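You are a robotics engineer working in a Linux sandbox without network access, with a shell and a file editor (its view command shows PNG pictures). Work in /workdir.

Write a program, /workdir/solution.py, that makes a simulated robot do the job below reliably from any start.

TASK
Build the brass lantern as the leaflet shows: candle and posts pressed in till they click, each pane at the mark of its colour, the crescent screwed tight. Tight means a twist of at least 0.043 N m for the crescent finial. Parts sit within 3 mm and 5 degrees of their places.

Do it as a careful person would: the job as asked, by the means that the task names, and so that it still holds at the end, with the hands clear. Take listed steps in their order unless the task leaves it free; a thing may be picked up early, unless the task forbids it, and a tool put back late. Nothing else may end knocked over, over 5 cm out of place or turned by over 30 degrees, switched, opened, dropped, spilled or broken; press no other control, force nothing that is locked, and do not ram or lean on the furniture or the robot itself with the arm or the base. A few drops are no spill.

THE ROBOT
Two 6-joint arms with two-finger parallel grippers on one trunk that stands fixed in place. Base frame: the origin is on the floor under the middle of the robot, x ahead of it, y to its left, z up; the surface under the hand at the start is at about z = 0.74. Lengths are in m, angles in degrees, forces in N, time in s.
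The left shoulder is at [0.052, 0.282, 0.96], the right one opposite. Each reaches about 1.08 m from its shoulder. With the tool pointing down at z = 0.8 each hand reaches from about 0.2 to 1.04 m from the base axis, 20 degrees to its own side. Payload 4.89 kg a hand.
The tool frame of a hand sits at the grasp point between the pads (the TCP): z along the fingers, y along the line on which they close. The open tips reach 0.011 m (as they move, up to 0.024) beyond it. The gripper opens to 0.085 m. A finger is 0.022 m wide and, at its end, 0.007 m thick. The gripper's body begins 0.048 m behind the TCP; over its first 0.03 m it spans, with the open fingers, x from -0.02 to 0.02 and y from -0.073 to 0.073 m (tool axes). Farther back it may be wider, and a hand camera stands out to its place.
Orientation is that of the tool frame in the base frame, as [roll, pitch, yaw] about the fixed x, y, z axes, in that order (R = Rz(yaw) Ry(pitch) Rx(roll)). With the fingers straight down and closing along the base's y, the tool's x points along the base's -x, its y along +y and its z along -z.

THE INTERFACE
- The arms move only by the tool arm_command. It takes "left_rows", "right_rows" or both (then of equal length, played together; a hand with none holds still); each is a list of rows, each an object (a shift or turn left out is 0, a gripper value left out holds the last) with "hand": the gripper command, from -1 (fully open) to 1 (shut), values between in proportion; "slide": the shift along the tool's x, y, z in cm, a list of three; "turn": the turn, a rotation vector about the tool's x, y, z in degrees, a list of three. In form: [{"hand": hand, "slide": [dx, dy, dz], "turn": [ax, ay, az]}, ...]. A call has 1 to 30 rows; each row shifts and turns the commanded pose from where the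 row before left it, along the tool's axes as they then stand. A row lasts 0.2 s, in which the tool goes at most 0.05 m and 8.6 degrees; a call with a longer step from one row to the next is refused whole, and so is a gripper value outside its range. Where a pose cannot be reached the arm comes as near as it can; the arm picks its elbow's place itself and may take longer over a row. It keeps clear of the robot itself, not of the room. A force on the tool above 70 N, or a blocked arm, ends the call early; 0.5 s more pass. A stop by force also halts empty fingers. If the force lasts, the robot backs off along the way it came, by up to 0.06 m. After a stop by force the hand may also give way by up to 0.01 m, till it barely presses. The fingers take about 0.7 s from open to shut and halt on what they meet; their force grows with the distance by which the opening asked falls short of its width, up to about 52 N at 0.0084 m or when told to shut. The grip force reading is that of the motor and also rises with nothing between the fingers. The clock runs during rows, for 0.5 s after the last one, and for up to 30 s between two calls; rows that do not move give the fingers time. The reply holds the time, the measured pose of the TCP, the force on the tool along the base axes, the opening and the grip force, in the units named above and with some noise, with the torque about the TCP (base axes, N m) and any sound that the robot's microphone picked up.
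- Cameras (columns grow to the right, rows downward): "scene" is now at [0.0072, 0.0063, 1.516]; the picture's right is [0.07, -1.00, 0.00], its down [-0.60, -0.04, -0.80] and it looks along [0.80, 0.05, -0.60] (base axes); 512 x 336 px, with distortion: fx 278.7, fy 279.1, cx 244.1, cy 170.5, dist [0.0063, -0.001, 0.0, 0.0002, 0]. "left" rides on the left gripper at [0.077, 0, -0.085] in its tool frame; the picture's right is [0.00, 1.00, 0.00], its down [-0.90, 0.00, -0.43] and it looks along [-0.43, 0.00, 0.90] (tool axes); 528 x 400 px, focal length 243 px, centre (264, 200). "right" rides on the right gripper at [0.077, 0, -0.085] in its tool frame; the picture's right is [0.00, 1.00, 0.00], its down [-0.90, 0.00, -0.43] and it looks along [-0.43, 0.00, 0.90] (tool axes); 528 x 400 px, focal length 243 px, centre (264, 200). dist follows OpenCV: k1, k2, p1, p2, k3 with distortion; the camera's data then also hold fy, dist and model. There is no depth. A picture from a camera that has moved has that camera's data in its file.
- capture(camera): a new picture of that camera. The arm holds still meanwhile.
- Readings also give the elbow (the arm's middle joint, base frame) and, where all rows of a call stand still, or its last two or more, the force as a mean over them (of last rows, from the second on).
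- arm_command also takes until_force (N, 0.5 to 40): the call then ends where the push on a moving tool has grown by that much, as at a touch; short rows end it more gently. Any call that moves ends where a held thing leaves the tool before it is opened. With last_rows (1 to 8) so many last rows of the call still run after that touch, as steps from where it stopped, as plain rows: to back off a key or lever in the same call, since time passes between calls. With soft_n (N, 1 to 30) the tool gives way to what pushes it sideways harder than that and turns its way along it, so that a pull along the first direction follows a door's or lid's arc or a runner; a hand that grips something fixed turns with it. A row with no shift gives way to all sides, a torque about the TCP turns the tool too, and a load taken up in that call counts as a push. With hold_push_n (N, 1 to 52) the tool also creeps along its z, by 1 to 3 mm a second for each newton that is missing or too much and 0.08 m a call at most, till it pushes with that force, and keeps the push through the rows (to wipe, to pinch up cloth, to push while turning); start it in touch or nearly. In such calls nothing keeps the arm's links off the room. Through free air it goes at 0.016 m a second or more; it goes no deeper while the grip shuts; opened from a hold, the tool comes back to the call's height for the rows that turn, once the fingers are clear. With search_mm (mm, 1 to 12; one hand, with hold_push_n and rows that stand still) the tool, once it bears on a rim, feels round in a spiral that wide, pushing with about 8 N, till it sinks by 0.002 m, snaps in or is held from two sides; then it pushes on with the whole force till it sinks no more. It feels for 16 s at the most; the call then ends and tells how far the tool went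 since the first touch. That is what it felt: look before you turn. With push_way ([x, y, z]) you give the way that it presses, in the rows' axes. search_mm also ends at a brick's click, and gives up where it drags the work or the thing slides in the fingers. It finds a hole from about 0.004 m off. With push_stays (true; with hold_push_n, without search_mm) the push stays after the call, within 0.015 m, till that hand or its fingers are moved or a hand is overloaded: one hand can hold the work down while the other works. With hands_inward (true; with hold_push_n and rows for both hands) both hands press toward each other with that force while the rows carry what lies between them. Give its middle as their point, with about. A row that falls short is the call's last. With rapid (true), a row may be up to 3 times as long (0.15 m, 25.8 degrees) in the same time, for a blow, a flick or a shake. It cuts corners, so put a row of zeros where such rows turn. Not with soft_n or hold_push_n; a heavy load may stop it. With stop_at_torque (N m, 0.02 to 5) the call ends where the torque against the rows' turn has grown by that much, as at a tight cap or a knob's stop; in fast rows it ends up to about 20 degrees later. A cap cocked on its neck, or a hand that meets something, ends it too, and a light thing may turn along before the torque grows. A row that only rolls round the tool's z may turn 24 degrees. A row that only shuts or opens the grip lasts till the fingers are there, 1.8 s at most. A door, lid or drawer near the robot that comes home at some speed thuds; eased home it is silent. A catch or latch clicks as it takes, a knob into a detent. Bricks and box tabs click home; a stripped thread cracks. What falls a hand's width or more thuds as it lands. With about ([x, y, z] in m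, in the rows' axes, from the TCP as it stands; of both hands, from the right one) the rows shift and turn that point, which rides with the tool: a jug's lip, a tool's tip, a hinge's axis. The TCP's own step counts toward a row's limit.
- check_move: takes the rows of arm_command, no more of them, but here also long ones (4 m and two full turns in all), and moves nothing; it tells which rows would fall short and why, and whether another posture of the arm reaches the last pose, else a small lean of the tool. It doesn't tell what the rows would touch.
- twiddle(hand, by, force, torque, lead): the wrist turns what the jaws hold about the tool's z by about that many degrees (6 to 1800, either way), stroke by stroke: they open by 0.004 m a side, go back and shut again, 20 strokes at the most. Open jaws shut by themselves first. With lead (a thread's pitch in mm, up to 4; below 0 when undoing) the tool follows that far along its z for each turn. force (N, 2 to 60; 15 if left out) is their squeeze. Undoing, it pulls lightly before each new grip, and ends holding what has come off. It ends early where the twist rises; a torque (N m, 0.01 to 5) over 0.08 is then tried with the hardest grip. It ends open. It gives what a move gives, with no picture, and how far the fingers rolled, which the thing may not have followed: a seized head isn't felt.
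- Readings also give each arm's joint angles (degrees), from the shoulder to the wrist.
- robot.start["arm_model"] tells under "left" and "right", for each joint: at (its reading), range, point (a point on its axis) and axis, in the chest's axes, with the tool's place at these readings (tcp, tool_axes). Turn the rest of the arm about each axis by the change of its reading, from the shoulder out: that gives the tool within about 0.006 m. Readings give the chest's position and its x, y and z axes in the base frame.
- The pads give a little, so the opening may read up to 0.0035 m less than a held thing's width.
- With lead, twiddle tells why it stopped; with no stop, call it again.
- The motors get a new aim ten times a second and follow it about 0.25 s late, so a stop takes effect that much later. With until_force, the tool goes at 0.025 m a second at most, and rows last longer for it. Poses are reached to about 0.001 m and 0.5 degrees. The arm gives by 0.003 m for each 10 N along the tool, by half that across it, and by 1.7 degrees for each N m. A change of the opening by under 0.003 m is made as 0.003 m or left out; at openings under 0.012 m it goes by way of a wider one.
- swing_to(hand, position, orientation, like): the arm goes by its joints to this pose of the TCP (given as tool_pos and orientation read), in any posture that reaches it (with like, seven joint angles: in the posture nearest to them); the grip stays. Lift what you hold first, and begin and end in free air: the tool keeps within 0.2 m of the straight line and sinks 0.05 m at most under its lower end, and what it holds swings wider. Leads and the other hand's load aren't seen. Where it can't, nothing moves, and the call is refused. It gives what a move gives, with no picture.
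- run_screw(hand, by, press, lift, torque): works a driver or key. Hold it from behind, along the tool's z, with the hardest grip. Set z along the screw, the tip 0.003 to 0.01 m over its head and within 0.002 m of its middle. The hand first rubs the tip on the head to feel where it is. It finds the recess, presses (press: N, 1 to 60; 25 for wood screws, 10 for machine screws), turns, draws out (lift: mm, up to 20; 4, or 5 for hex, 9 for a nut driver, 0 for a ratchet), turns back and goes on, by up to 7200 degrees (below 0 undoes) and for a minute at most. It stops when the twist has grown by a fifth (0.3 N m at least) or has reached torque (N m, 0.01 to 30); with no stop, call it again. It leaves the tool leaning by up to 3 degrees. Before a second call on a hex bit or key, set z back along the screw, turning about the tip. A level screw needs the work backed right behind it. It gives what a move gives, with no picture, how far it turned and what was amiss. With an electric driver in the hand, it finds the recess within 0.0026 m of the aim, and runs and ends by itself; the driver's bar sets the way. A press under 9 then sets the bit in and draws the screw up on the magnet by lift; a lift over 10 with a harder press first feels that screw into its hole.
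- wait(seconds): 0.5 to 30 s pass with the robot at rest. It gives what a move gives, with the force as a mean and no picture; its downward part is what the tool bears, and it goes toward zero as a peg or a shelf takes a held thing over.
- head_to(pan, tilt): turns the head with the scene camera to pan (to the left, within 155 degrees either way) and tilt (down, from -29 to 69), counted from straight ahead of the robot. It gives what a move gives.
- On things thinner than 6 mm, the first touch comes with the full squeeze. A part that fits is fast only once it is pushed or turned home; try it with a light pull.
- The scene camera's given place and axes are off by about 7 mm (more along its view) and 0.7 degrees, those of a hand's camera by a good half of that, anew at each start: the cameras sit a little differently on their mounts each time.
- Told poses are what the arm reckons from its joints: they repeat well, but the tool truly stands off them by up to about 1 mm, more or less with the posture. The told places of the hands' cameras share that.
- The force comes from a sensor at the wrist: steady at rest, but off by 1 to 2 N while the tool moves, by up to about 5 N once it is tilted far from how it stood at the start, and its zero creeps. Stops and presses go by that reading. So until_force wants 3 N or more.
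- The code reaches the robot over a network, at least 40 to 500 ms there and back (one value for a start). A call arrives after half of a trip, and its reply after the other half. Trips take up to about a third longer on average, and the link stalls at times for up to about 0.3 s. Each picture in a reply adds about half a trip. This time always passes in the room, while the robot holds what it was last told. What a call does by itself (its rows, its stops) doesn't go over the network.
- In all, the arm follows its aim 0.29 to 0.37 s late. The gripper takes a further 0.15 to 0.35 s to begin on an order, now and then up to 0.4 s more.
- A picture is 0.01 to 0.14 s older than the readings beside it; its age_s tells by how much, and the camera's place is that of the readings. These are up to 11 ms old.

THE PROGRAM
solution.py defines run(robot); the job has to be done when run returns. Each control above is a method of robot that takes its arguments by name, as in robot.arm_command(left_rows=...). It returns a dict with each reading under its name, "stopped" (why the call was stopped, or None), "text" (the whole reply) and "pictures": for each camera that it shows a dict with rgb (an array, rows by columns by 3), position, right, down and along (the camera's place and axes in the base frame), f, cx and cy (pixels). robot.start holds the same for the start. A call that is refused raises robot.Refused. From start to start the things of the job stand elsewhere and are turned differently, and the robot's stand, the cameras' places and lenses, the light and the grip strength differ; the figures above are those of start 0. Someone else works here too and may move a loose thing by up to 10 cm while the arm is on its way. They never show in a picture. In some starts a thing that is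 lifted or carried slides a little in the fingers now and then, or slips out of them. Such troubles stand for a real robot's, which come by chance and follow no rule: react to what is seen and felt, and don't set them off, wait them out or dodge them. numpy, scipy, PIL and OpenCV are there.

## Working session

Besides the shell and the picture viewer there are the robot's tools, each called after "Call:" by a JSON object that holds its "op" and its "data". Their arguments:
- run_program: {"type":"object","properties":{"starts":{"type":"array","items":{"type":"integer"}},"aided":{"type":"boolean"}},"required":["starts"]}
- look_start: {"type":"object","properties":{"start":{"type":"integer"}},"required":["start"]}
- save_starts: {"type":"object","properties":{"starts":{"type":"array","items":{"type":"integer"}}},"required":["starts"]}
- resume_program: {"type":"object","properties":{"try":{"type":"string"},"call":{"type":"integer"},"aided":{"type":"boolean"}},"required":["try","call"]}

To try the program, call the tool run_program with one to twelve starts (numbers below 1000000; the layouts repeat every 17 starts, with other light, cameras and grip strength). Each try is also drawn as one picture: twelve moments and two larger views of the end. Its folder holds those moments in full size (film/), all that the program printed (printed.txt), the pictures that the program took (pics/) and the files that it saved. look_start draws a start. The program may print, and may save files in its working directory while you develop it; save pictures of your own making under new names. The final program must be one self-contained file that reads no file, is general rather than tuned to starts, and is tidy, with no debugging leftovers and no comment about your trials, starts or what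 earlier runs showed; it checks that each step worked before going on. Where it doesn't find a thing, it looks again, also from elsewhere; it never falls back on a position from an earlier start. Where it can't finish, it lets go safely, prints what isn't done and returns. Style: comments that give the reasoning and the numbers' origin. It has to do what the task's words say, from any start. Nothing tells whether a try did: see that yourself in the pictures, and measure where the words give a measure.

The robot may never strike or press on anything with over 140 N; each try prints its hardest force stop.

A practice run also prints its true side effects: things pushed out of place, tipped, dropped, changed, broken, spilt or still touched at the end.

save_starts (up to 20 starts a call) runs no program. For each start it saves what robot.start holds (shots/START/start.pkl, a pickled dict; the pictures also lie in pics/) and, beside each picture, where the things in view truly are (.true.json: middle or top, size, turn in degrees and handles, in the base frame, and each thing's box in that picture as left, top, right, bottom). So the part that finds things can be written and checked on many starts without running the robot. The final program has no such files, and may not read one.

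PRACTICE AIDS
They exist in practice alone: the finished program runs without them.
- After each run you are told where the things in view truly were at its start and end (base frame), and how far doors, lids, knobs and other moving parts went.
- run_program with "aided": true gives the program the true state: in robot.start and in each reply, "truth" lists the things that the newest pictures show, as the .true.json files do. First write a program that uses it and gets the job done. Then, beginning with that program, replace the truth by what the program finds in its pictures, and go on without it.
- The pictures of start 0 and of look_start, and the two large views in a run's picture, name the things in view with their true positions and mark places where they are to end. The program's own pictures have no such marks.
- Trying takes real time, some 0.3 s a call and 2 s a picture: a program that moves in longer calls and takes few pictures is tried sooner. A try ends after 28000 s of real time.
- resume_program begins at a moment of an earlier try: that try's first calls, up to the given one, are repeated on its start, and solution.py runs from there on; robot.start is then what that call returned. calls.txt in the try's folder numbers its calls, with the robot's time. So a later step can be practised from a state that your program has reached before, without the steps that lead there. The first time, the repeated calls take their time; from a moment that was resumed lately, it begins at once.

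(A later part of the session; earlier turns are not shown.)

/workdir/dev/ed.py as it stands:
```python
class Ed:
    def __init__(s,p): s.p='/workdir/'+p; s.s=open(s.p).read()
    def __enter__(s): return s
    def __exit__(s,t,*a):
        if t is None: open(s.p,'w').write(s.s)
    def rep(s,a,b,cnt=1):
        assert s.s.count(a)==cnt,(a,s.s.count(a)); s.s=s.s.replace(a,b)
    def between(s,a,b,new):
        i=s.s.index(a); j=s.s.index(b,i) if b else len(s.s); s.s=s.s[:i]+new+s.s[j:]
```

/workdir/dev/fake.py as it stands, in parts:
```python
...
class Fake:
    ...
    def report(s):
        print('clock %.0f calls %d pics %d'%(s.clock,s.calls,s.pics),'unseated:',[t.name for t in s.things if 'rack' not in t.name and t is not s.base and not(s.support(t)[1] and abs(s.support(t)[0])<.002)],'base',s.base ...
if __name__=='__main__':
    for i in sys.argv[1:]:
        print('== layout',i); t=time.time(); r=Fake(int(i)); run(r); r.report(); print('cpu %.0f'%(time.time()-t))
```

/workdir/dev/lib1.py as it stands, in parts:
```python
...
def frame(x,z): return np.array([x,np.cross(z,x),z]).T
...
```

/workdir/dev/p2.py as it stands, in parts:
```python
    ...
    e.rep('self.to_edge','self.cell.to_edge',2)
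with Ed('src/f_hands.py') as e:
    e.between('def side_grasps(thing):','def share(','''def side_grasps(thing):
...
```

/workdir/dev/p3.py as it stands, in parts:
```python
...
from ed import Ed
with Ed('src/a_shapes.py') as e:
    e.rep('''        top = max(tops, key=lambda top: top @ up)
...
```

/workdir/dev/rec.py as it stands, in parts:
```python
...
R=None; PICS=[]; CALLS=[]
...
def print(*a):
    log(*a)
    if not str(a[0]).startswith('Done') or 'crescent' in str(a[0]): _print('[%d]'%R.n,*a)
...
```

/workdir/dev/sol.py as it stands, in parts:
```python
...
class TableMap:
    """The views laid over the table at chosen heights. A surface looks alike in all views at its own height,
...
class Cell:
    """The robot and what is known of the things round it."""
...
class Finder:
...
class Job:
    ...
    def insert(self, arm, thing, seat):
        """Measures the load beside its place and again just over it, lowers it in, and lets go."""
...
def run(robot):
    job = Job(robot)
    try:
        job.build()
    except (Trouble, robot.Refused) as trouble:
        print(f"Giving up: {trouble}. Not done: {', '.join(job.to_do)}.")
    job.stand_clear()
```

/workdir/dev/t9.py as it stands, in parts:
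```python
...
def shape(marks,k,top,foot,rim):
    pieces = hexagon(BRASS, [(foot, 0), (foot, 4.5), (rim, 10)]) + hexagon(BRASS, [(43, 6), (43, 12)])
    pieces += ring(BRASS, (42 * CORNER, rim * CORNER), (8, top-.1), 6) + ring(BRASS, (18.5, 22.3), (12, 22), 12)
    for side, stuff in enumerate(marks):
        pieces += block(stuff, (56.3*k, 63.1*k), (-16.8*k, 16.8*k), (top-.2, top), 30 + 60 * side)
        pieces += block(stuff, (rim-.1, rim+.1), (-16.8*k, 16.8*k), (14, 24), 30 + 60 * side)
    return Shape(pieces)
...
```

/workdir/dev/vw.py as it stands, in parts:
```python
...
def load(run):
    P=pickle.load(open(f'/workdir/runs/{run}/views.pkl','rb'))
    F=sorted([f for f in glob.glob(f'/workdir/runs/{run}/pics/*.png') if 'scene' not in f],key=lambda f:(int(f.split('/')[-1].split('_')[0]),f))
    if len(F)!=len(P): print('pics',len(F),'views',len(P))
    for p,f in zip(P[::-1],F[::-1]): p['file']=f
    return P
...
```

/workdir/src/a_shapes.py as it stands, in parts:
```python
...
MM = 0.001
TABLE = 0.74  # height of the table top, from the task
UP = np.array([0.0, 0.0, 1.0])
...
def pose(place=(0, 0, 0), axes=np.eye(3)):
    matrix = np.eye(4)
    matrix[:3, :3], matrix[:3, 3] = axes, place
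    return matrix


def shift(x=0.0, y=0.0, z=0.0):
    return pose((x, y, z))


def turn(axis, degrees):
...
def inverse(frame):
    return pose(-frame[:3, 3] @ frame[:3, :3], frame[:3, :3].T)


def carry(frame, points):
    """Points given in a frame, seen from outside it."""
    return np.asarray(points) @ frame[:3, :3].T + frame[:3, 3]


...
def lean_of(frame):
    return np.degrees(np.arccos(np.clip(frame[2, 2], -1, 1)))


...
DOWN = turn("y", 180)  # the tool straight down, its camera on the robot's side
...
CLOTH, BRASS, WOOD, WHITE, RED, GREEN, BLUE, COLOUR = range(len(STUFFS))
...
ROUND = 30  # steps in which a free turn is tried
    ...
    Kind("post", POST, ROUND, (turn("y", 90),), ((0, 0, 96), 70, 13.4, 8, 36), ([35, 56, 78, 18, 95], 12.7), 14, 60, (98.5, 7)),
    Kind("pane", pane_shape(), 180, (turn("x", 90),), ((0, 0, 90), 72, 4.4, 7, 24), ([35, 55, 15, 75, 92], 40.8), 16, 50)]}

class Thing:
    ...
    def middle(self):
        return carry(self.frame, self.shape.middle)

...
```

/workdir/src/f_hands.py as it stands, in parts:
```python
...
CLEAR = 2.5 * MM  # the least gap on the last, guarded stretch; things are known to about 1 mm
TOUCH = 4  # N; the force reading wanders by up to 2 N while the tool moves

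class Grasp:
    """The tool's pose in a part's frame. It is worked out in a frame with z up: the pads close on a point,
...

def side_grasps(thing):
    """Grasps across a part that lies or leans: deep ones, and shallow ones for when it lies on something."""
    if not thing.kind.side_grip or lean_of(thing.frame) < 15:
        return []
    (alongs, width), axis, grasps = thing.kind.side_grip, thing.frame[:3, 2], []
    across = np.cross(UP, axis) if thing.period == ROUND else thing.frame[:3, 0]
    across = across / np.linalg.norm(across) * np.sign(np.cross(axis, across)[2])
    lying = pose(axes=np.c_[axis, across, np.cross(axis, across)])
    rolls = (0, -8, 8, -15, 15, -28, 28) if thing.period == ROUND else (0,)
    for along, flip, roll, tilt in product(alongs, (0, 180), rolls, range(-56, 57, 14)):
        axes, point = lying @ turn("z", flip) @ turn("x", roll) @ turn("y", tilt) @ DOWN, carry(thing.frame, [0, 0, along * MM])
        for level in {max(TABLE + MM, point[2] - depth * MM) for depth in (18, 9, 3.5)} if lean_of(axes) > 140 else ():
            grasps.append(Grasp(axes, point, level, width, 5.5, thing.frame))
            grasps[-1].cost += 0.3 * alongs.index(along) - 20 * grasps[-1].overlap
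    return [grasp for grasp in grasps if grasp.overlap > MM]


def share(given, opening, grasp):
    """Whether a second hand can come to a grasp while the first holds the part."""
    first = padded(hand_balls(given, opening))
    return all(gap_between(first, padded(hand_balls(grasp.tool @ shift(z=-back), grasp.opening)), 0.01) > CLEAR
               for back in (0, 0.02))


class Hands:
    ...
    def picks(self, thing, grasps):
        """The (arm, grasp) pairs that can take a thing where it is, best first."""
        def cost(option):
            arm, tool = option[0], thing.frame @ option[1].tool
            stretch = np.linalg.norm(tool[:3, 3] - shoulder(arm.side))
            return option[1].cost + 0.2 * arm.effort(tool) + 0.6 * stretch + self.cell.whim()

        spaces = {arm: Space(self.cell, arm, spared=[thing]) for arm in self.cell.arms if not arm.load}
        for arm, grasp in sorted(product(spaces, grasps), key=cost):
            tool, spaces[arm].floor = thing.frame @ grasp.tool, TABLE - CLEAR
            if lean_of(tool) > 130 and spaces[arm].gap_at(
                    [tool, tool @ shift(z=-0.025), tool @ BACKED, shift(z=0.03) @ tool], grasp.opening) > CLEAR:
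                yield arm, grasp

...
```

```bash
cd /workdir && cat runs/018_start2/printed.txt; grep "search\|pick pane\|Done\|Giving" runs/018_start2/log.txt | cut -c1-130; grep "search" runs/023_start36/log.txt | head -7 | cut -c1-100; for r in runs/023_start* runs/018_start*; do echo $r $(( ${r##*start} % 17 )) $(grep -m1 "search post rack" $r/log.txt | grep -o "rack \[[^]]*\]") $(grep -m1 "search pane rack" $r/log.txt | grep -o "rack \[[^]]*\]") $(grep "Done" $r/log.txt | tail -1); done; ls dev/layouts
```

```text
[26 43s] search base [841.8 -27.5 753.9] [(1435, 0.74), (1458, 0.61), (1431, 0.53)]
[26 43s] search post rack [882.7 318.9 751.8] [(1842, 0.76)]
[26 43s] search pane rack [ 928.6 -264.4  753. ] [(2056, 0.65), (2059, 0.65)]
[26 43s] search crown [1017.3  136.5  747. ] [(753, 0.94), (751, 0.94), (729, 0.67)]
[26 43s] search dome [1003.   -39.6  781.5] [(463, 0.64), (469, 0.84), (466, 0.84), (119, 0.28), (122, 0.29), (469, 0.83)]
[26 43s] search candle [855.4 161.9 758. ] [(267, 0.9), (267, 0.89), (266, 0.9), (184, 0.06), (243, 0.03), (109, 0.0), (98, 0.0), 
[26 43s] search finial [675.8 -86.8 749. ] [(299, 0.62), (300, 0.62), (308, 0.17), (297, 0.29), (298, 0.62), (320, 0.26)]
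[61 135s] Done: base.
[26 47s] search base [843.2 -27.5 754. ] [(1452, 0.74), (1469, 0.73)]
[26 47s] search post rack [881.8 320.7 751.8] [(1673, 0.73), (1673, 0.73)]
[26 47s] search pane rack [ 929.9 -264.9  753. ] [(1976, 0.67)]
[26 47s] search crown [1017.2  138.6  747. ] [(725, 0.9), (715, 0.91), (711, 0.86)]
[26 47s] search dome [1004.3  -38.9  781.5] [(461, 0.57), (468, 0.85), (465, 0.85), (114, 0.32), (11
[26 47s] search candle [855.2 162.9 758. ] [(271, 0.85), (271, 0.87), (271, 0.86), (180, 0.08), (117
[26 47s] search finial [676.2 -87.  749. ] [(298, 0.68), (304, 0.31), (299, 0.68), (297, 0.68), (293
runs/023_start35 1 rack [836.7 291.9 751.8] rack [ 795.5 -212.4 753. ] [684 1318s] Done: crescent.
runs/023_start36 2 rack [881.8 320.7 751.8] rack [ 929.9 -264.9 753. ] [124 265s] Done: candle.
runs/023_start38 4 rack [777.1 258. 751.8] rack [ 813.1 -306.3 753. ] [730 1236s] Done: crescent.
runs/023_start39 5 rack [831.3 263.6 751.8] rack [ 805.5 -379.3 753. ] [681 1262s] Done: crescent.
runs/023_start40 6 rack [766.5 286.3 751.8] rack [ 779.9 -331.1 753. ] [688 1358s] Done: crescent.
runs/023_start41 7 rack [755.1 50.6 751.7] [946 1768s] Done: crescent.
runs/023_start42 8 rack [798.2 310.4 751.8] rack [ 804.8 -256.4 753. ] [677 1219s] Done: crescent.
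runs/023_start43 9 rack [886.3 291.7 751.8] rack [ 861.5 -280.1 753. ] [740 1480s] Done: crescent.
runs/023_start47 13 rack [809.4 317.2 751.8] rack [ 839.9 -285.4 753. ] [680 1226s] Done: crescent.
runs/023_start48 14 rack [827.3 217.6 751.8] rack [ 768.5 -367.8 753. ]
runs/023_start49 15 rack [760.9 289.9 751.8] rack [ 766.9 -265.3 753. ] [841 1514s] Done: crescent.
runs/023_start50 16 rack [784.2 387.9 751.8] rack [ 916.6 -193.7 753. ] [667 1338s] Done: crescent.
runs/018_start1 1 rack [836.2 290.7 751.8] rack [ 795.5 -210.9 753. ] [61 128s] Done: base.
runs/018_start10 10 rack [842.4 307.2 751.8] rack [ 895.3 -244.2 753. ] [639 1297s] Done: crescent.
runs/018_start11 11 rack [856.2 392.3 751.8] rack [ 860.1 -189. 753. ] [635 1226s] Done: crescent.
runs/018_start12 12 rack [925.3 305.4 751.8] rack [ 855. -246.8 753. ] [643 1432s] Done: crescent.
runs/018_start13 13 rack [809.2 316.5 751.7] rack [ 839. -283.9 753. ]
runs/018_start2 2 rack [882.7 318.9 751.8] rack [ 928.6 -264.4 753. ] [61 135s] Done: base.
runs/018_start4 4 rack [777.7 258.1 751.8] rack [ 813.1 -304.3 753. ] [61 136s] Done: base.
runs/018_start5 5 rack [831.5 262.4 751.8] rack [ 806.1 -378.3 753. ] [311 588s] Done: posts.
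runs/018_start6 6 rack [766.2 285.2 751.8] rack [ 780.9 -328.6 753. ] [61 138s] Done: base.
runs/018_start7 7 rack [753.5 50.4 751.7] rack [ 879. -433.8 753. ]
runs/018_start8 8 rack [797.8 309.5 751.7] rack [ 805.3 -255.4 753. ] [310 561s] Done: posts.
runs/018_start9 9 rack [885.7 290.7 751.8] rack [ 861.7 -279. 753. ] [61 134s] Done: base.
0.pkl
1.pkl
10.pkl
11.pkl
12.pkl
2.pkl
3.pkl
4.pkl
5.pkl
6.pkl
7.pkl
8.pkl
9.pkl
```

```bash
cd /workdir && cat > dev/p4.py <<'E'
import sys; sys.path.insert(0,'dev')
from ed import Ed
with Ed('src/f_hands.py') as e:
    e.between('def side_grasps(thing):','def share(','''def side_grasps(thing):
    """Grasps across a part that lies or leans, or across a pane's edges, which gains reach as the tool can tilt.
    There are deep ones, and shallow ones for when the part lies on something."""
    if not thing.kind.side_grip or thing.period == ROUND and lean_of(thing.frame) < 15:
        return []
    (alongs, width), axis, grasps = thing.kind.side_grip, thing.frame[:3, 2], []
    across = np.cross(UP, axis) / np.hypot(*axis[:2]) if thing.period == ROUND else thing.frame[:3, 0]
    lying = pose(axes=np.c_[axis, across, np.cross(axis, across)])
    rolls = (0, -8, 8, -15, 15, -28, 28) if thing.period == ROUND else (0, 180)
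    for along, flip, roll, tilt in product(alongs, (0, 180), rolls, range(-56, 57, 14)):
        axes, point = lying @ turn("z", flip) @ turn("x", roll) @ turn("y", tilt) @ DOWN, carry(thing.frame, [0, 0, along * MM])
        for level in {max(TABLE + MM, point[2] - depth * MM) for depth in (18, 9, 3.5)} if lean_of(axes) > FLATTEST else ():
            grasps.append(Grasp(axes, point, level, width, 5.5, thing.frame))
            grasps[-1].cost += 0.3 * alongs.index(along) - 20 * grasps[-1].overlap
    return [grasp for grasp in grasps if grasp.overlap > MM]


''')
    e.rep('lean_of(tool) > 130','lean_of(tool) > FLATTEST')
    e.rep('''TOUCH = 4''','''FLATTEST = 100  # the tool's least angle from pointing up, at a grip
TOUCH = 4''')
with Ed('src/a_shapes.py') as e:
    e.rep('([35, 55, 15, 75, 92], 40.8)','([35, 48, 15, 62, 78, 92], 40.8)')
E
python dev/p4.py; cd dev; python mklay.py 023_start47 023_start49 023_start50 | cut -c1-250; cat > plan.py <<'E'
# planning only: true places are given, no pictures.  python plan.py seed...  (seed<17: the layout itself)
from fake import *
import fake
def synth(seed):
    d=np.random.default_rng(seed); have=sorted(int(f[8:-4]) for f in glob.glob('layouts/*.pkl'))
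    if seed<17: return _layout(seed)
    while 1:
        L=_layout(have[d.integers(len(have))]); roots=L[:7]
        for k,t in enumerate(roots):
            G=[t]+(L[7:13] if k==1 else L[13:] if k==2 else []); c=shift(*t.frame[:2,3],0)
            others=[o for o in L if o not in G]; P=cKDTree(np.vstack([carry(o.frame,o.shape.coarse_skin)[:,:2] for o in others]))
            for _ in range(60):
                M=shift(*d.normal(0,.035,2),0)@c@turn('z',d.uniform(-180,180))@inverse(c); Q=carry(M@t.frame,t.shape.coarse_skin)[:,:2]; m=(M@t.frame)[:2,3]
                if P.query(Q)[0].min()>.025 and np.hypot(*m)<(1.0 if k in(1,2) else 1.06) and m[0]>.62 and abs(m[1])<.44 and Q[:,0].max()<1.09:
                    for o in G: o.frame=M@o.frame
                    break
        return L
_layout=fake.layout; fake.layout=synth
Fake.pic=lambda s,h:{'rgb':np.zeros((400,528,3),np.uint8)}
class NoView:
    def belies(s,t): return False
Cell.view=lambda s,a,r:NoView()
def nofit(G,*a,**k):
    for g in G: g.points,g.support=100,.9
sol.fit=nofit
def survey(s):
    c=s.cell; R=c.robot
    for t,o in zip(c.things,R.things): t.frame=o.frame; t.doubted=False; t.shape=o.shape; t.colour=int(o.shape.stuffs[-1]) if t.name=='pane' else None; t.obj=o
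    s.marks=[RED,GREEN,BLUE]*2; s.base.period=360; c.floor=TABLE
    xs,ys=np.meshgrid(TableMap.XS,TableMap.YS,indexing='ij'); c.to_edge=np.maximum(np.minimum(np.minimum(xs-.49,1.3-xs),.7-abs(ys)),0)
    x0=R.leaf.frame[0,3]; c.backdrop=np.array([(x0+.27*up,y,TABLE+up) for y,up in product(np.arange(-.22,.22,.01),np.arange(0,.3,.01))])
    c.half_width=max(c.half_width,.22-min(t.middle[1] for t in c.things))
Finder.survey=survey; Finder.calibrate=lambda s:None
def find_again(s,t): t.frame=t.obj.frame; t.doubted=False
Finder.find_again=find_again
_ho=Hands.hand_over
def ho(s,g,*a): print('  hand over',g.load.name); _ho(s,g,*a)
Hands.hand_over=ho
_p=print
sol.print=lambda *a: None if a[0].startswith('Done') else _p(*a)
if __name__=='__main__':
    for i in sys.argv[1:]:
        t=time.time(); r=Fake(int(i)); print('== layout',i,[(o.name,o.frame[:2,3].round(2).tolist()) for o in r.things[:7]]); run(r); r.report(); print('cpu %.0f'%(time.time()-t),flush=True)
E
export OMP_NUM_THREADS=1 OPENBLAS_NUM_THREADS=1; (python plan.py 2 100 2>&1 | tail -30) & (python plan.py 101 102 2>&1 | tail -30); wait
```

```text
13 37 [('base', [0.86, 0.01]), ('post rack', [0.81, 0.32]), ('pane rack', [0.84, -0.28]), ('crown', [0.99, 0.19]), ('dome', [0.99, -0.14]), ('candle', [0.66, 0.05]), ('finial', [0.82, -0.14])]
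15 29 [('base', [0.75, -0.04]), ('post rack', [0.76, 0.29]), ('pane rack', [0.77, -0.26]), ('crown', [0.96, 0.07]), ('dome', [0.94, -0.27]), ('candle', [0.72, 0.09]), ('finial', [0.97, -0.12])]
16 29 [('base', [0.77, 0.02]), ('post rack', [0.78, 0.39]), ('pane rack', [0.92, -0.19]), ('crown', [1.01, 0.23]), ('dome', [0.97, -0.01]), ('candle', [0.86, 0.12]), ('finial', [0.75, 0.15])]
Traceback (most recent call last):
  File "/workdir/dev/plan.py", line 2, in <module>
    from fake import *
  File "/workdir/dev/fake.py", line 5, in <module>
    COL=np.array([(55,90,68),(190,150,45),(190,140,95),(225,225,220),(170,35,35),(35,130,40),(40,55,180),(0,0,0)],np.float32)
        ^^
NameError: name 'np' is not defined
== layout 101 [('base', [0.69, -0.06]), ('post rack', [0.77, 0.27]), ('pane rack', [0.85, -0.28]), ('crown', [0.92, 0.22]), ('dome', [0.97, -0.09]), ('candle', [0.78, 0.12]), ('finial', [1.03, -0.22])]
  hand over candle
  hand over finial
clock 1016 calls 414 pics 0 unseated: [] base [ 0.702 -0.028]
cpu 93
== layout 102 [('base', [0.89, -0.15]), ('post rack', [0.73, 0.04]), ('pane rack', [0.83, -0.4]), ('crown', [1.02, 0.02]), ('dome', [0.74, -0.15]), ('candle', [0.91, 0.14]), ('finial', [1.07, -0.43])]
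  hand over candle
Trying again: the finial can't be put in as it is held.
  hand over finial
clock 1057 calls 437 pics 0 unseated: [] base [ 0.681 -0.133]
cpu 107
```

```bash
cd /workdir && wc -l src/*.py dev/*.py && cat src/a_shapes.py src/b_robot.py
```

```text
   277 src/a_shapes.py
   111 src/b_robot.py
   449 src/c_vision.py
   290 src/d_cell.py
   209 src/e_finder.py
   190 src/f_hands.py
   349 src/g_job.py
    11 dev/build.py
    71 dev/cal0.py
     8 dev/calls.py
    31 dev/col.py
    30 dev/drop.py
     9 dev/ed.py
   100 dev/fake.py
     4 dev/frec.py
    25 dev/kin.py
    78 dev/lib0.py
    78 dev/lib1.py
     6 dev/mklay.py
    21 dev/mont.py
    47 dev/off.py
    80 dev/p1.py
   250 dev/p2.py
    20 dev/p3.py
    26 dev/p4.py
    18 dev/pk.py
    43 dev/plan.py
    77 dev/rec.py
    34 dev/rect.py
  1875 dev/sol.py
    21 dev/st.py
    14 dev/st2.py
     9 dev/sv.py
    22 dev/t1.py
    14 dev/t10.py
    18 dev/t11.py
     7 dev/t12.py
    24 dev/t2.py
    14 dev/t20.py
    31 dev/t21.py
    12 dev/t22.py
    11 dev/t23.py
    37 dev/t24.py
     9 dev/t25.py
     8 dev/t26.py
     7 dev/t27.py
    10 dev/t28.py
    24 dev/t3.py
    15 dev/t4.py
    14 dev/t5.py
    15 dev/t6.py
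    16 dev/t7.py
    31 dev/t8.py
    24 dev/t9.py
    14 dev/truthw.py
    39 dev/vw.py
    23 dev/x1.py
  5300 total
"""Builds the brass lantern in the leaflet's order: base, candle, posts, panes, crown, dome, crescent.

The parts are known as simple solids. The hand cameras find them on the green table and measure
them again before every grip and every insertion. The base is first set where both hands reach it
from straight above; one hand then works while the other lends its camera from the side.

Lengths are in m (the solids in mm), angles in degrees, forces in N. A pose is a 4 x 4 matrix.
"""
import heapq
from contextlib import suppress
from functools import lru_cache
from itertools import product

import cv2
import numpy as np
from scipy.optimize import linear_sum_assignment
from scipy.spatial import ConvexHull, cKDTree
from scipy.spatial.distance import cdist
from scipy.spatial.transform import Rotation

MM = 0.001
TABLE = 0.74  # height of the table top, from the task
UP = np.array([0.0, 0.0, 1.0])


class Trouble(Exception):
    """A step did not work out; the text says which and how."""


# ---------------------------------------------------------------------------------------------
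# Poses
# ---------------------------------------------------------------------------------------------

def pose(place=(0, 0, 0), axes=np.eye(3)):
    matrix = np.eye(4)
    matrix[:3, :3], matrix[:3, 3] = axes, place
    return matrix


def shift(x=0.0, y=0.0, z=0.0):
    return pose((x, y, z))


def turn(axis, degrees):
    i, j = {"x": (1, 2), "y": (2, 0), "z": (0, 1)}[axis]
    matrix = np.eye(4)
    matrix[i, i] = matrix[j, j] = np.cos(np.radians(degrees))
    matrix[j, i] = np.sin(np.radians(degrees))
    matrix[i, j] = -matrix[j, i]
    return matrix


def inverse(frame):
    return pose(-frame[:3, 3] @ frame[:3, :3], frame[:3, :3].T)


def carry(frame, points):
    """Points given in a frame, seen from outside it."""
    return np.asarray(points) @ frame[:3, :3].T + frame[:3, 3]


def nudged(frame, step):
    """The frame shifted by step[:3] and turned by step[3:] (radians), in its own axes."""
    return frame @ pose(step[:3], Rotation.from_rotvec(step[3:]).as_matrix())


def step_between(start, end):
    """The step that nudges start onto end."""
    relative = inverse(start) @ end
    return np.r_[relative[:3, 3], Rotation.from_matrix(relative[:3, :3]).as_rotvec()]


def apart(start, end):
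    """Distance and angle between two poses."""
    step = step_between(start, end)
    return np.linalg.norm(step[:3]), np.degrees(np.linalg.norm(step[3:]))


def yaw_of(frame):
    return np.degrees(np.arctan2(frame[1, 0], frame[0, 0]))


def lean_of(frame):
    return np.degrees(np.arccos(np.clip(frame[2, 2], -1, 1)))


def on_table(x, y, yaw):
    return shift(x, y, TABLE) @ turn("z", yaw)


DOWN = turn("y", 180)  # the tool straight down, its camera on the robot's side


# ---------------------------------------------------------------------------------------------
# The parts as unions of convex pieces. Sizes in mm, measured in close pictures and by the jaws.
# A part's frame sits in the middle of its foot with z up; hexagons have a corner on x.
# ---------------------------------------------------------------------------------------------

STUFFS = ("cloth", "brass", "wood", "white", "red", "green", "blue", "colour")
CLOTH, BRASS, WOOD, WHITE, RED, GREEN, BLUE, COLOUR = range(len(STUFFS))
CORNER = 1 / np.cos(np.radians(30))  # a hexagon's corner radius over its apothem


def block(stuff, xs, ys, zs, yaw=0):
    return [(stuff, carry(turn("z", yaw), [(x, y, z) for x in xs for y in ys for z in zs]))]


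def lathe(stuff, profile, sides=16):
    """A convex (radius, height) profile turned about z."""
    angles = np.arange(sides) * 2 * np.pi / sides
    return [(stuff, np.array([(r * np.cos(a), r * np.sin(a), z) for r, z in profile for a in angles]))]


def hexagon(stuff, profile):
    return lathe(stuff, [(apothem * CORNER, z) for apothem, z in profile], 6)


def ring(stuff, radii, zs, sides):
    angles = np.arange(sides + 1) * 2 * np.pi / sides
    return [(stuff, np.array([(r * np.cos(a), r * np.sin(a), z) for r in radii for z in zs for a in angles[k:k + 2]]))
            for k in range(sides)]


class Shape:
    """Convex pieces, arranged for casting rays, finding outlines and keeping clear."""

    def __init__(self, pieces):
        self.stuffs = np.array([stuff for stuff, _ in pieces])
        planes, edges, self.edge_piece, skin, centres = [], [], [], [], []
        for index, (_, corners) in enumerate(pieces):
            hull = ConvexHull(corners * MM)
            normals = hull.equations[:, :3]
            planes.append(hull.equations[np.unique(hull.equations.round(5), axis=0, return_index=True)[1]])
            for i, triangle in enumerate(hull.simplices):
                skin.append(self._dotted(hull.points[triangle]))
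                centres.append(np.broadcast_to(hull.points.mean(0), skin[-1].shape))
                for k, j in enumerate(hull.neighbors[i]):
                    if i < j and normals[i] @ normals[j] < 0.9999:
                        edges.append([*hull.points[np.delete(triangle, k)], normals[i], normals[j]])
                        self.edge_piece.append(index)
        self.planes = np.vstack(planes)
        self.first_plane = np.cumsum([0] + [len(p) for p in planes[:-1]])
        self.edges, self.edge_piece = np.array(edges), np.array(self.edge_piece)
        self.pieces = [corners * MM for _, corners in pieces]
        self.corners = np.vstack(self.pieces)
        self.middle = (self.corners.min(0) + self.corners.max(0)) / 2
        self.radius = np.linalg.norm(self.corners - self.middle, axis=1).max()
        skin, centres = np.vstack(skin), np.vstack(centres)
        fine, coarse = (np.unique((skin / (mm * MM)).round(), axis=0, return_index=True)[1] for mm in (3, 7))
        self.skin, self.coarse_skin = skin[fine], skin[coarse]
        self.core = 0.6 * skin[coarse] + 0.4 * centres[coarse]  # points well inside

    @staticmethod
    def _dotted(triangle):
        """Points about 3 mm apart on a triangle."""
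        n = int(np.linalg.norm(triangle - np.roll(triangle, 1, 0), axis=1).max() / (3 * MM)) + 1
        i, j = np.triu_indices(n + 1)
        return np.c_[i, j - i, n - j] / n @ triangle

    def cast(self, origin, rays):
        """Where each ray first meets the shape (in ray lengths; inf if never), and which stuff."""
        depth, stuff = np.full(len(rays), np.inf), np.full(len(rays), -1)
        toward = self.middle - origin
        near = toward @ toward - (rays @ toward) ** 2 / (rays ** 2).sum(1) < self.radius ** 2
        if near.any():
            slope = rays[near] @ self.planes[:, :3].T + 1e-12
            cross = -(self.planes[:, :3] @ origin + self.planes[:, 3]) / slope
            enter = np.maximum.reduceat(np.where(slope < 0, cross, -np.inf), self.first_plane, 1)
            leave = np.minimum.reduceat(np.where(slope > 0, cross, np.inf), self.first_plane, 1)
            enter[(enter > leave) | (enter < 0)] = np.inf
            depth[near], stuff[near] = enter.min(1), self.stuffs[enter.argmin(1)]
        return depth, stuff


SOCKET_RADIUS, SLOT_RADIUS = 58 * MM, 50.2 * MM


@lru_cache(None)
def base_shape(marks=(COLOUR,) * 6):
    pieces = hexagon(BRASS, [(68.9, 0), (68.9, 4.5), (65.7, 10)]) + hexagon(BRASS, [(43, 6), (43, 12)])
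    pieces += ring(BRASS, (42.5 * CORNER, 65.7 * CORNER), (8, 27.9), 6) + ring(BRASS, (18.7, 22.5), (12, 22), 12)
    for side, stuff in enumerate(marks):
        pieces += block(stuff, (56.9, 63.8), (-17, 17), (27.8, 28), 30 + 60 * side)
        pieces += block(stuff, (65.6, 65.8), (-17, 17), (14, 24), 30 + 60 * side)
    return Shape(pieces)


@lru_cache(None)
def pane_shape(stuff=COLOUR):
    return Shape(block(BRASS, (-20.4, 20.4), (-2.2, 2.2), (0, 99.5)) + block(stuff, (-17.4, 17.4), (-2.25, 2.25), (3, 96.4)))


def crescent_pieces():
    """Between a circle of 16.5 mm round z = 37.5 and one of 12.5 mm round z = 42, which meet in the horns."""
    outer, inner = np.radians(np.linspace(-133, 133, 13)), np.radians(np.linspace(-112, 112, 13))
    rims = np.stack([np.c_[16.5 * np.sin(outer), 37.5 - 16.5 * np.cos(outer)],
                     np.c_[12.5 * np.sin(inner), 42 - 12.5 * np.cos(inner)]], 1)
    return [(BRASS, np.array([(x, y, z) for x, z in rims[k:k + 2].reshape(4, 2) for y in (-2, 2)])) for k in range(12)]


CANDLE = Shape(lathe(WHITE, [(18, 0), (18, 45)], 20) + lathe(BRASS, [(2, 45), (4.5, 51), (0.5, 63)], 8))
POST = Shape(lathe(BRASS, [(4, 0), (4, 14)], 12) + lathe(BRASS, [(5.3, 14), (5.3, 98)], 12)
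             + lathe(BRASS, [(6.7, 14), (6.7, 16), (5.3, 19)], 12) + lathe(BRASS, [(5.3, 51), (6.4, 56), (5.3, 61)], 12)
             + lathe(BRASS, [(5.3, 93), (6.8, 96), (6.8, 98.5)], 12) + lathe(BRASS, [(2.9, 98), (2.9, 106), (0.7, 113)], 12))
CROWN = Shape(ring(BRASS, (36 * CORNER, 62 * CORNER), (5, 14), 6) + ring(BRASS, (58 * CORNER, 62 * CORNER), (0, 5), 6))
DOME = Shape(hexagon(BRASS, [(35, 0), (35, 7.5)]) + hexagon(BRASS, [(43, 7.5), (43, 11.5)])
             + lathe(BRASS, [(35, 11.5), (39, 19), (40, 27), (37, 36), (28, 46), (11, 57)], 24)
             + lathe(BRASS, [(10.4, 55), (10.4, 74)]) + lathe(BRASS, [(2.5, 74), (2.5, 83)], 8))
FINIAL = Shape(lathe(BRASS, [(11.75, 0), (11.75, 12.5), (8.5, 16), (3, 18)]) + lathe(BRASS, [(2.8, 17), (2.8, 22)], 8)
               + crescent_pieces())
POST_RACK = Shape(block(WOOD, (-80, 80), (-50, 50), (0, 23.5)))
PANE_RACK = Shape(block(WOOD, (-100, 100), (-55, 55), (0, 26)))
# Where the parts stand in their racks.
POST_HOLES = [shift(x * MM, y * MM, 10 * MM) for y in (-28, 28) for x in (-55, 0, 55)]
PANE_GROOVES = [shift(x * MM, y * MM, 8 * MM) for y in (-32, 32) for x in (-65, 0, 65)]


def resting(shape, tipped):
    """The pose of a shape that lies tipped like this, its middle over the origin."""
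    x, y, _ = carry(tipped, shape.middle)
    return shift(-x, -y, -carry(tipped, shape.corners)[:, 2].min()) @ tipped


class Kind:
    """How a sort of thing rests, is gripped and goes in. Lengths in mm.

    period     the turn about z after which it is the same again; ROUND if any turn will do
    rests      the ways in which it can lie on the table
    top_grip   (point between the pads, level of the fingertips, width there, room for each finger, steepest tilt)
    side_grip  for one that lies: (distances along its axis, the best first; width there)
    depth      how far it sinks into its place
    aside      how far outside that place it is held up to the cameras, so that the cloth shows behind it
    press      for one that clicks: (level of its upper shoulder, opening at which the fingertips bear on that)"""

    def __init__(self, name, shape, period, rests=(np.eye(4),), top_grip=None, side_grip=None, depth=0, aside=0, press=None):
        self.name, self.shape, self.period = name, shape, period
        self.rests = [resting(shape, tipped) for tipped in rests]
        self.top_grip, self.side_grip, self.press = top_grip, side_grip, press
        self.depth, self.aside = depth * MM, aside * MM


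ROUND = 30  # steps in which a free turn is tried
KINDS = {kind.name: kind for kind in [
    Kind("base", base_shape(), 60, top_grip=((0, 0, 19), 13.3, 44.8, 4.8, 16)),  # by the candle's cup
    Kind("post rack", POST_RACK, 180),
    Kind("pane rack", PANE_RACK, 180),
    Kind("crown", CROWN, 60, top_grip=((0, 49, 10), 2, 26, 8, 36), depth=15),
    Kind("dome", DOME, 60, top_grip=((0, 0, 68), 58.5, 20.8, 9, 36), depth=8),
    Kind("candle", CANDLE, ROUND, (turn("y", 90), np.eye(4)), ((0, 0, 35), 25, 36, 7, 12), ([11], 36), 13, 100, (45, 15)),
    Kind("finial", FINIAL, ROUND, (turn("x", -102),), ((0, 0, 28), 21, 4, 10, 0), ([4], 23.5), 11, 80),
    Kind("post", POST, ROUND, (turn("y", 90),), ((0, 0, 96), 70, 13.4, 8, 36), ([35, 56, 78, 18, 95], 12.7), 14, 60, (98.5, 7)),
    Kind("pane", pane_shape(), 180, (turn("x", 90),), ((0, 0, 90), 72, 4.4, 7, 24), ([35, 48, 15, 62, 78, 92], 40.8), 16, 50)]}


class Thing:
    """A part or rack and where it is believed to be."""

    def __init__(self, kind, frame=np.eye(4), on=None):
        self.kind, self.name, self.frame = KINDS[kind], kind, frame
        self.shape, self.period, self.colour = self.kind.shape, self.kind.period, None
        self.on = on  # the rack or base that it stands in
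        self.berths = [(on, frame)] if on else []  # where in the rack or base it may have fallen after a slip
        self.doubted = False  # whether it has to be looked for
        self.home = self.clicked = False  # whether it was felt to go into its place, and heard to click

    @property
    def middle(self):
        return carry(self.frame, self.shape.middle)

    def laid(self, up=UP):
        """The pose in which it would lie or stand on the table, with that side on top which now faces a direction."""
        spins = range(0, 360, 5 if self.period == ROUND else self.period)
        tops = [(self.frame @ turn("z", spin))[:3, :3] @ rest[2, :3] for rest, spin in product(self.kind.rests, spins)]
        top = max(tops + [self.frame[:3, 2]], key=lambda top: top @ up)
        heading = np.degrees(np.arctan2(top[1], top[0]))
        tip = turn("z", heading) @ turn("y", -np.degrees(np.arccos(np.clip(top[2], -1, 1)))) @ turn("z", -heading)
        return shift(*self.middle[:2], TABLE) @ resting(self.shape, tip @ self.frame)


# ---------------------------------------------------------------------------------------------
# The arms as geometry. Link lengths and joint ranges are those of robot.start["arm_model"].
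# ---------------------------------------------------------------------------------------------

UPPER_ARM, FOREARM, WRIST_OFFSET, WRIST_LINK, TOOL_LENGTH = 0.425, 0.392, 0.134, 0.1, 0.2418
# Narrower than the joints' ranges: short of the stretched elbow and of the wrist's singular line.
JOINT_LOW = np.array([-60, -60, 12, -55, 20, -170])
JOINT_HIGH = np.array([70, 105, 150, 200, 160, 170])
FULL_OPENING = 0.085


def shoulder(side):
    """side is 1 for the right arm and -1 for the left."""
    return np.array([0.06, -0.42 * side, 0.96])


def joints_for(side, tool):
    """The joint angles for a tool pose with the elbow up; the elbow comes out stretched if it is too far."""
    along = tool[:3, 2]
    wrist = tool[:3, 3] - TOOL_LENGTH * along - shoulder(side)
    heading = np.arctan2(wrist[1], wrist[0]) - side * np.arcsin(min(1, WRIST_OFFSET / np.hypot(*wrist[:2])))
    ahead = np.array([np.cos(heading), np.sin(heading), 0])
    across = np.array([-ahead[1], ahead[0], 0])
    link = np.array([-along[2] * across[1], along[2] * across[0], along @ ahead])
    link /= np.linalg.norm(link) + 1e-12
    out, up = (wrist - WRIST_LINK * link) @ ahead, wrist[2] - WRIST_LINK * link[2]
    bend = (out ** 2 + up ** 2 - UPPER_ARM ** 2 - FOREARM ** 2) / (2 * UPPER_ARM * FOREARM)
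    elbow = np.arccos(np.clip(bend, -1, 1))
    lift = np.arctan2(out, up) - np.arctan2(FOREARM * np.sin(elbow), UPPER_ARM + FOREARM * np.cos(elbow))
    return np.degrees([side * heading, lift, elbow, lift + elbow + np.arctan2(link[2], link @ ahead),
                       np.arccos(np.clip(side * along @ across, -1, 1)),
                       side * np.arctan2(link @ tool[:3, 1], -link @ tool[:3, 0])])


def within_reach(joints):
    return bool(np.all(joints > JOINT_LOW) and np.all(joints < JOINT_HIGH))


def skeleton(side, joints):
    """The tool's pose and the arm's links, each as (one end, other end, radius)."""
    heading, lift, elbow, pitch, swing, roll = np.radians(joints) * [side, 1, 1, 1, 1, side]
    ahead = np.array([np.cos(heading), np.sin(heading), 0])
    across = np.array([-ahead[1], ahead[0], 0])
    inward = side * across
    bend = shoulder(side) + UPPER_ARM * (np.sin(lift) * ahead + np.cos(lift) * UP)
    end = bend + FOREARM * (np.sin(lift + elbow) * ahead + np.cos(lift + elbow) * UP)
    slope = pitch - lift - elbow
    link = np.cos(slope) * ahead + np.sin(slope) * UP
    knuckle = end + WRIST_OFFSET * inward
    wrist = knuckle + WRIST_LINK * link
    along = np.cos(swing) * inward + np.sin(swing) * (np.sin(slope) * ahead - np.cos(slope) * UP)
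    x = -np.cos(roll) * link - np.sin(roll) * np.cross(along, link)
    tool = pose(wrist + TOOL_LENGTH * along, np.c_[x, np.cross(along, x), along])
    # The radii and the housings that stand out past the joints are judged from pictures of the arm.
    return tool, [(shoulder(side) + 0.138 * inward, bend + 0.138 * inward, 0.06),
                  (bend + 0.16 * inward, bend, 0.062), (bend, end, 0.045),
                  (end - 0.025 * inward, knuckle, 0.045), (knuckle - 0.025 * link, wrist, 0.045),
                  (wrist - 0.025 * along, wrist + 0.11 * along, 0.043)]


def tip_reach(opening):
    """How far the fingertips stand beyond the TCP: they swing forward as the jaws shut (felt on the table)."""
    return np.interp(opening, [0.01, 0.036, 0.06, 0.085], [0.0244, 0.0229, 0.0187, 0.0106])


def packed(xs, ys, zs, radius):
    """Balls (x, y, z, radius) that fill a box."""
    rows = [np.linspace(min(ends) + radius, max(ends) - radius, int(np.ceil(np.ptp(ends) / radius / 1.2 - 0.66)))
            for ends in (xs, ys, zs)]
    return [(x, y, z, radius) for x in rows[0] for y in rows[1] for z in rows[2]]


@lru_cache(None)
def gripper_balls(opening_mm):
    """The gripper in its tool frame: the task's sizes, completed from pictures of one hand by the other."""
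    tip, pad = tip_reach(opening_mm * MM) / MM, opening_mm / 2
    finger = packed((-11, 11), (pad, pad + 7), (tip - 38, tip), 3.5)
    finger += [(x, y, tip, 0) for x in (-11, 11) for y in (pad, pad + 7)]
    finger += packed((-11, 11), (pad + 4, pad + 13), (tip - 38, tip - 6.5), 4.5)
    finger += packed((-19, 19), (pad, pad + 30), (-60, tip - 37), 8)
    finger += packed((-20, 20), (25, 66 + 0.085 * opening_mm), (-100, tip - 55), 12)
    balls = finger + [(x, -y, z, r) for x, y, z, r in finger] + packed((-20, 20), (-38, 38), (-95, -48), 13)
    balls += [(0, 0, -118, 40)] + packed((35, 102), (-22, 22), (-122, -86), 12) + packed((-60, -30), (-20, 20), (-127, -81), 12)
    return np.array(balls) * MM


def hand_balls(tool, opening):
    balls = gripper_balls(round(opening / MM))
    return np.c_[carry(tool, balls[:, :3]), balls[:, 3]]


def arm_balls(side, joints, opening):
    """The tool's pose and the whole arm as balls."""
    tool, links = skeleton(side, joints)
    balls = [hand_balls(tool, opening)]
    for start, end, radius in links:
        share = np.linspace(0, 1, int(np.linalg.norm(end - start) / 0.035) + 2)[:, None]
        balls.append(np.c_[start + share * (end - start), np.full(len(share), radius)])
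    return tool, np.vstack(balls)


def gap_between(one, other, enough):
    """The least gap between two sets of balls, if it is under enough."""
    def near(balls, others):
        low, high = (others[:, :3] - others[:, 3:]).min(0), (others[:, :3] + others[:, 3:]).max(0)
        return balls[np.all((balls[:, :3] + balls[:, 3:] > low - enough) & (balls[:, :3] - balls[:, 3:] < high + enough), 1)]

    one, other = near(one, other), near(other, one)
    return (cdist(one[:, :3], other[:, :3]) - one[:, 3:] - other[:, 3]).min(initial=enough)
```

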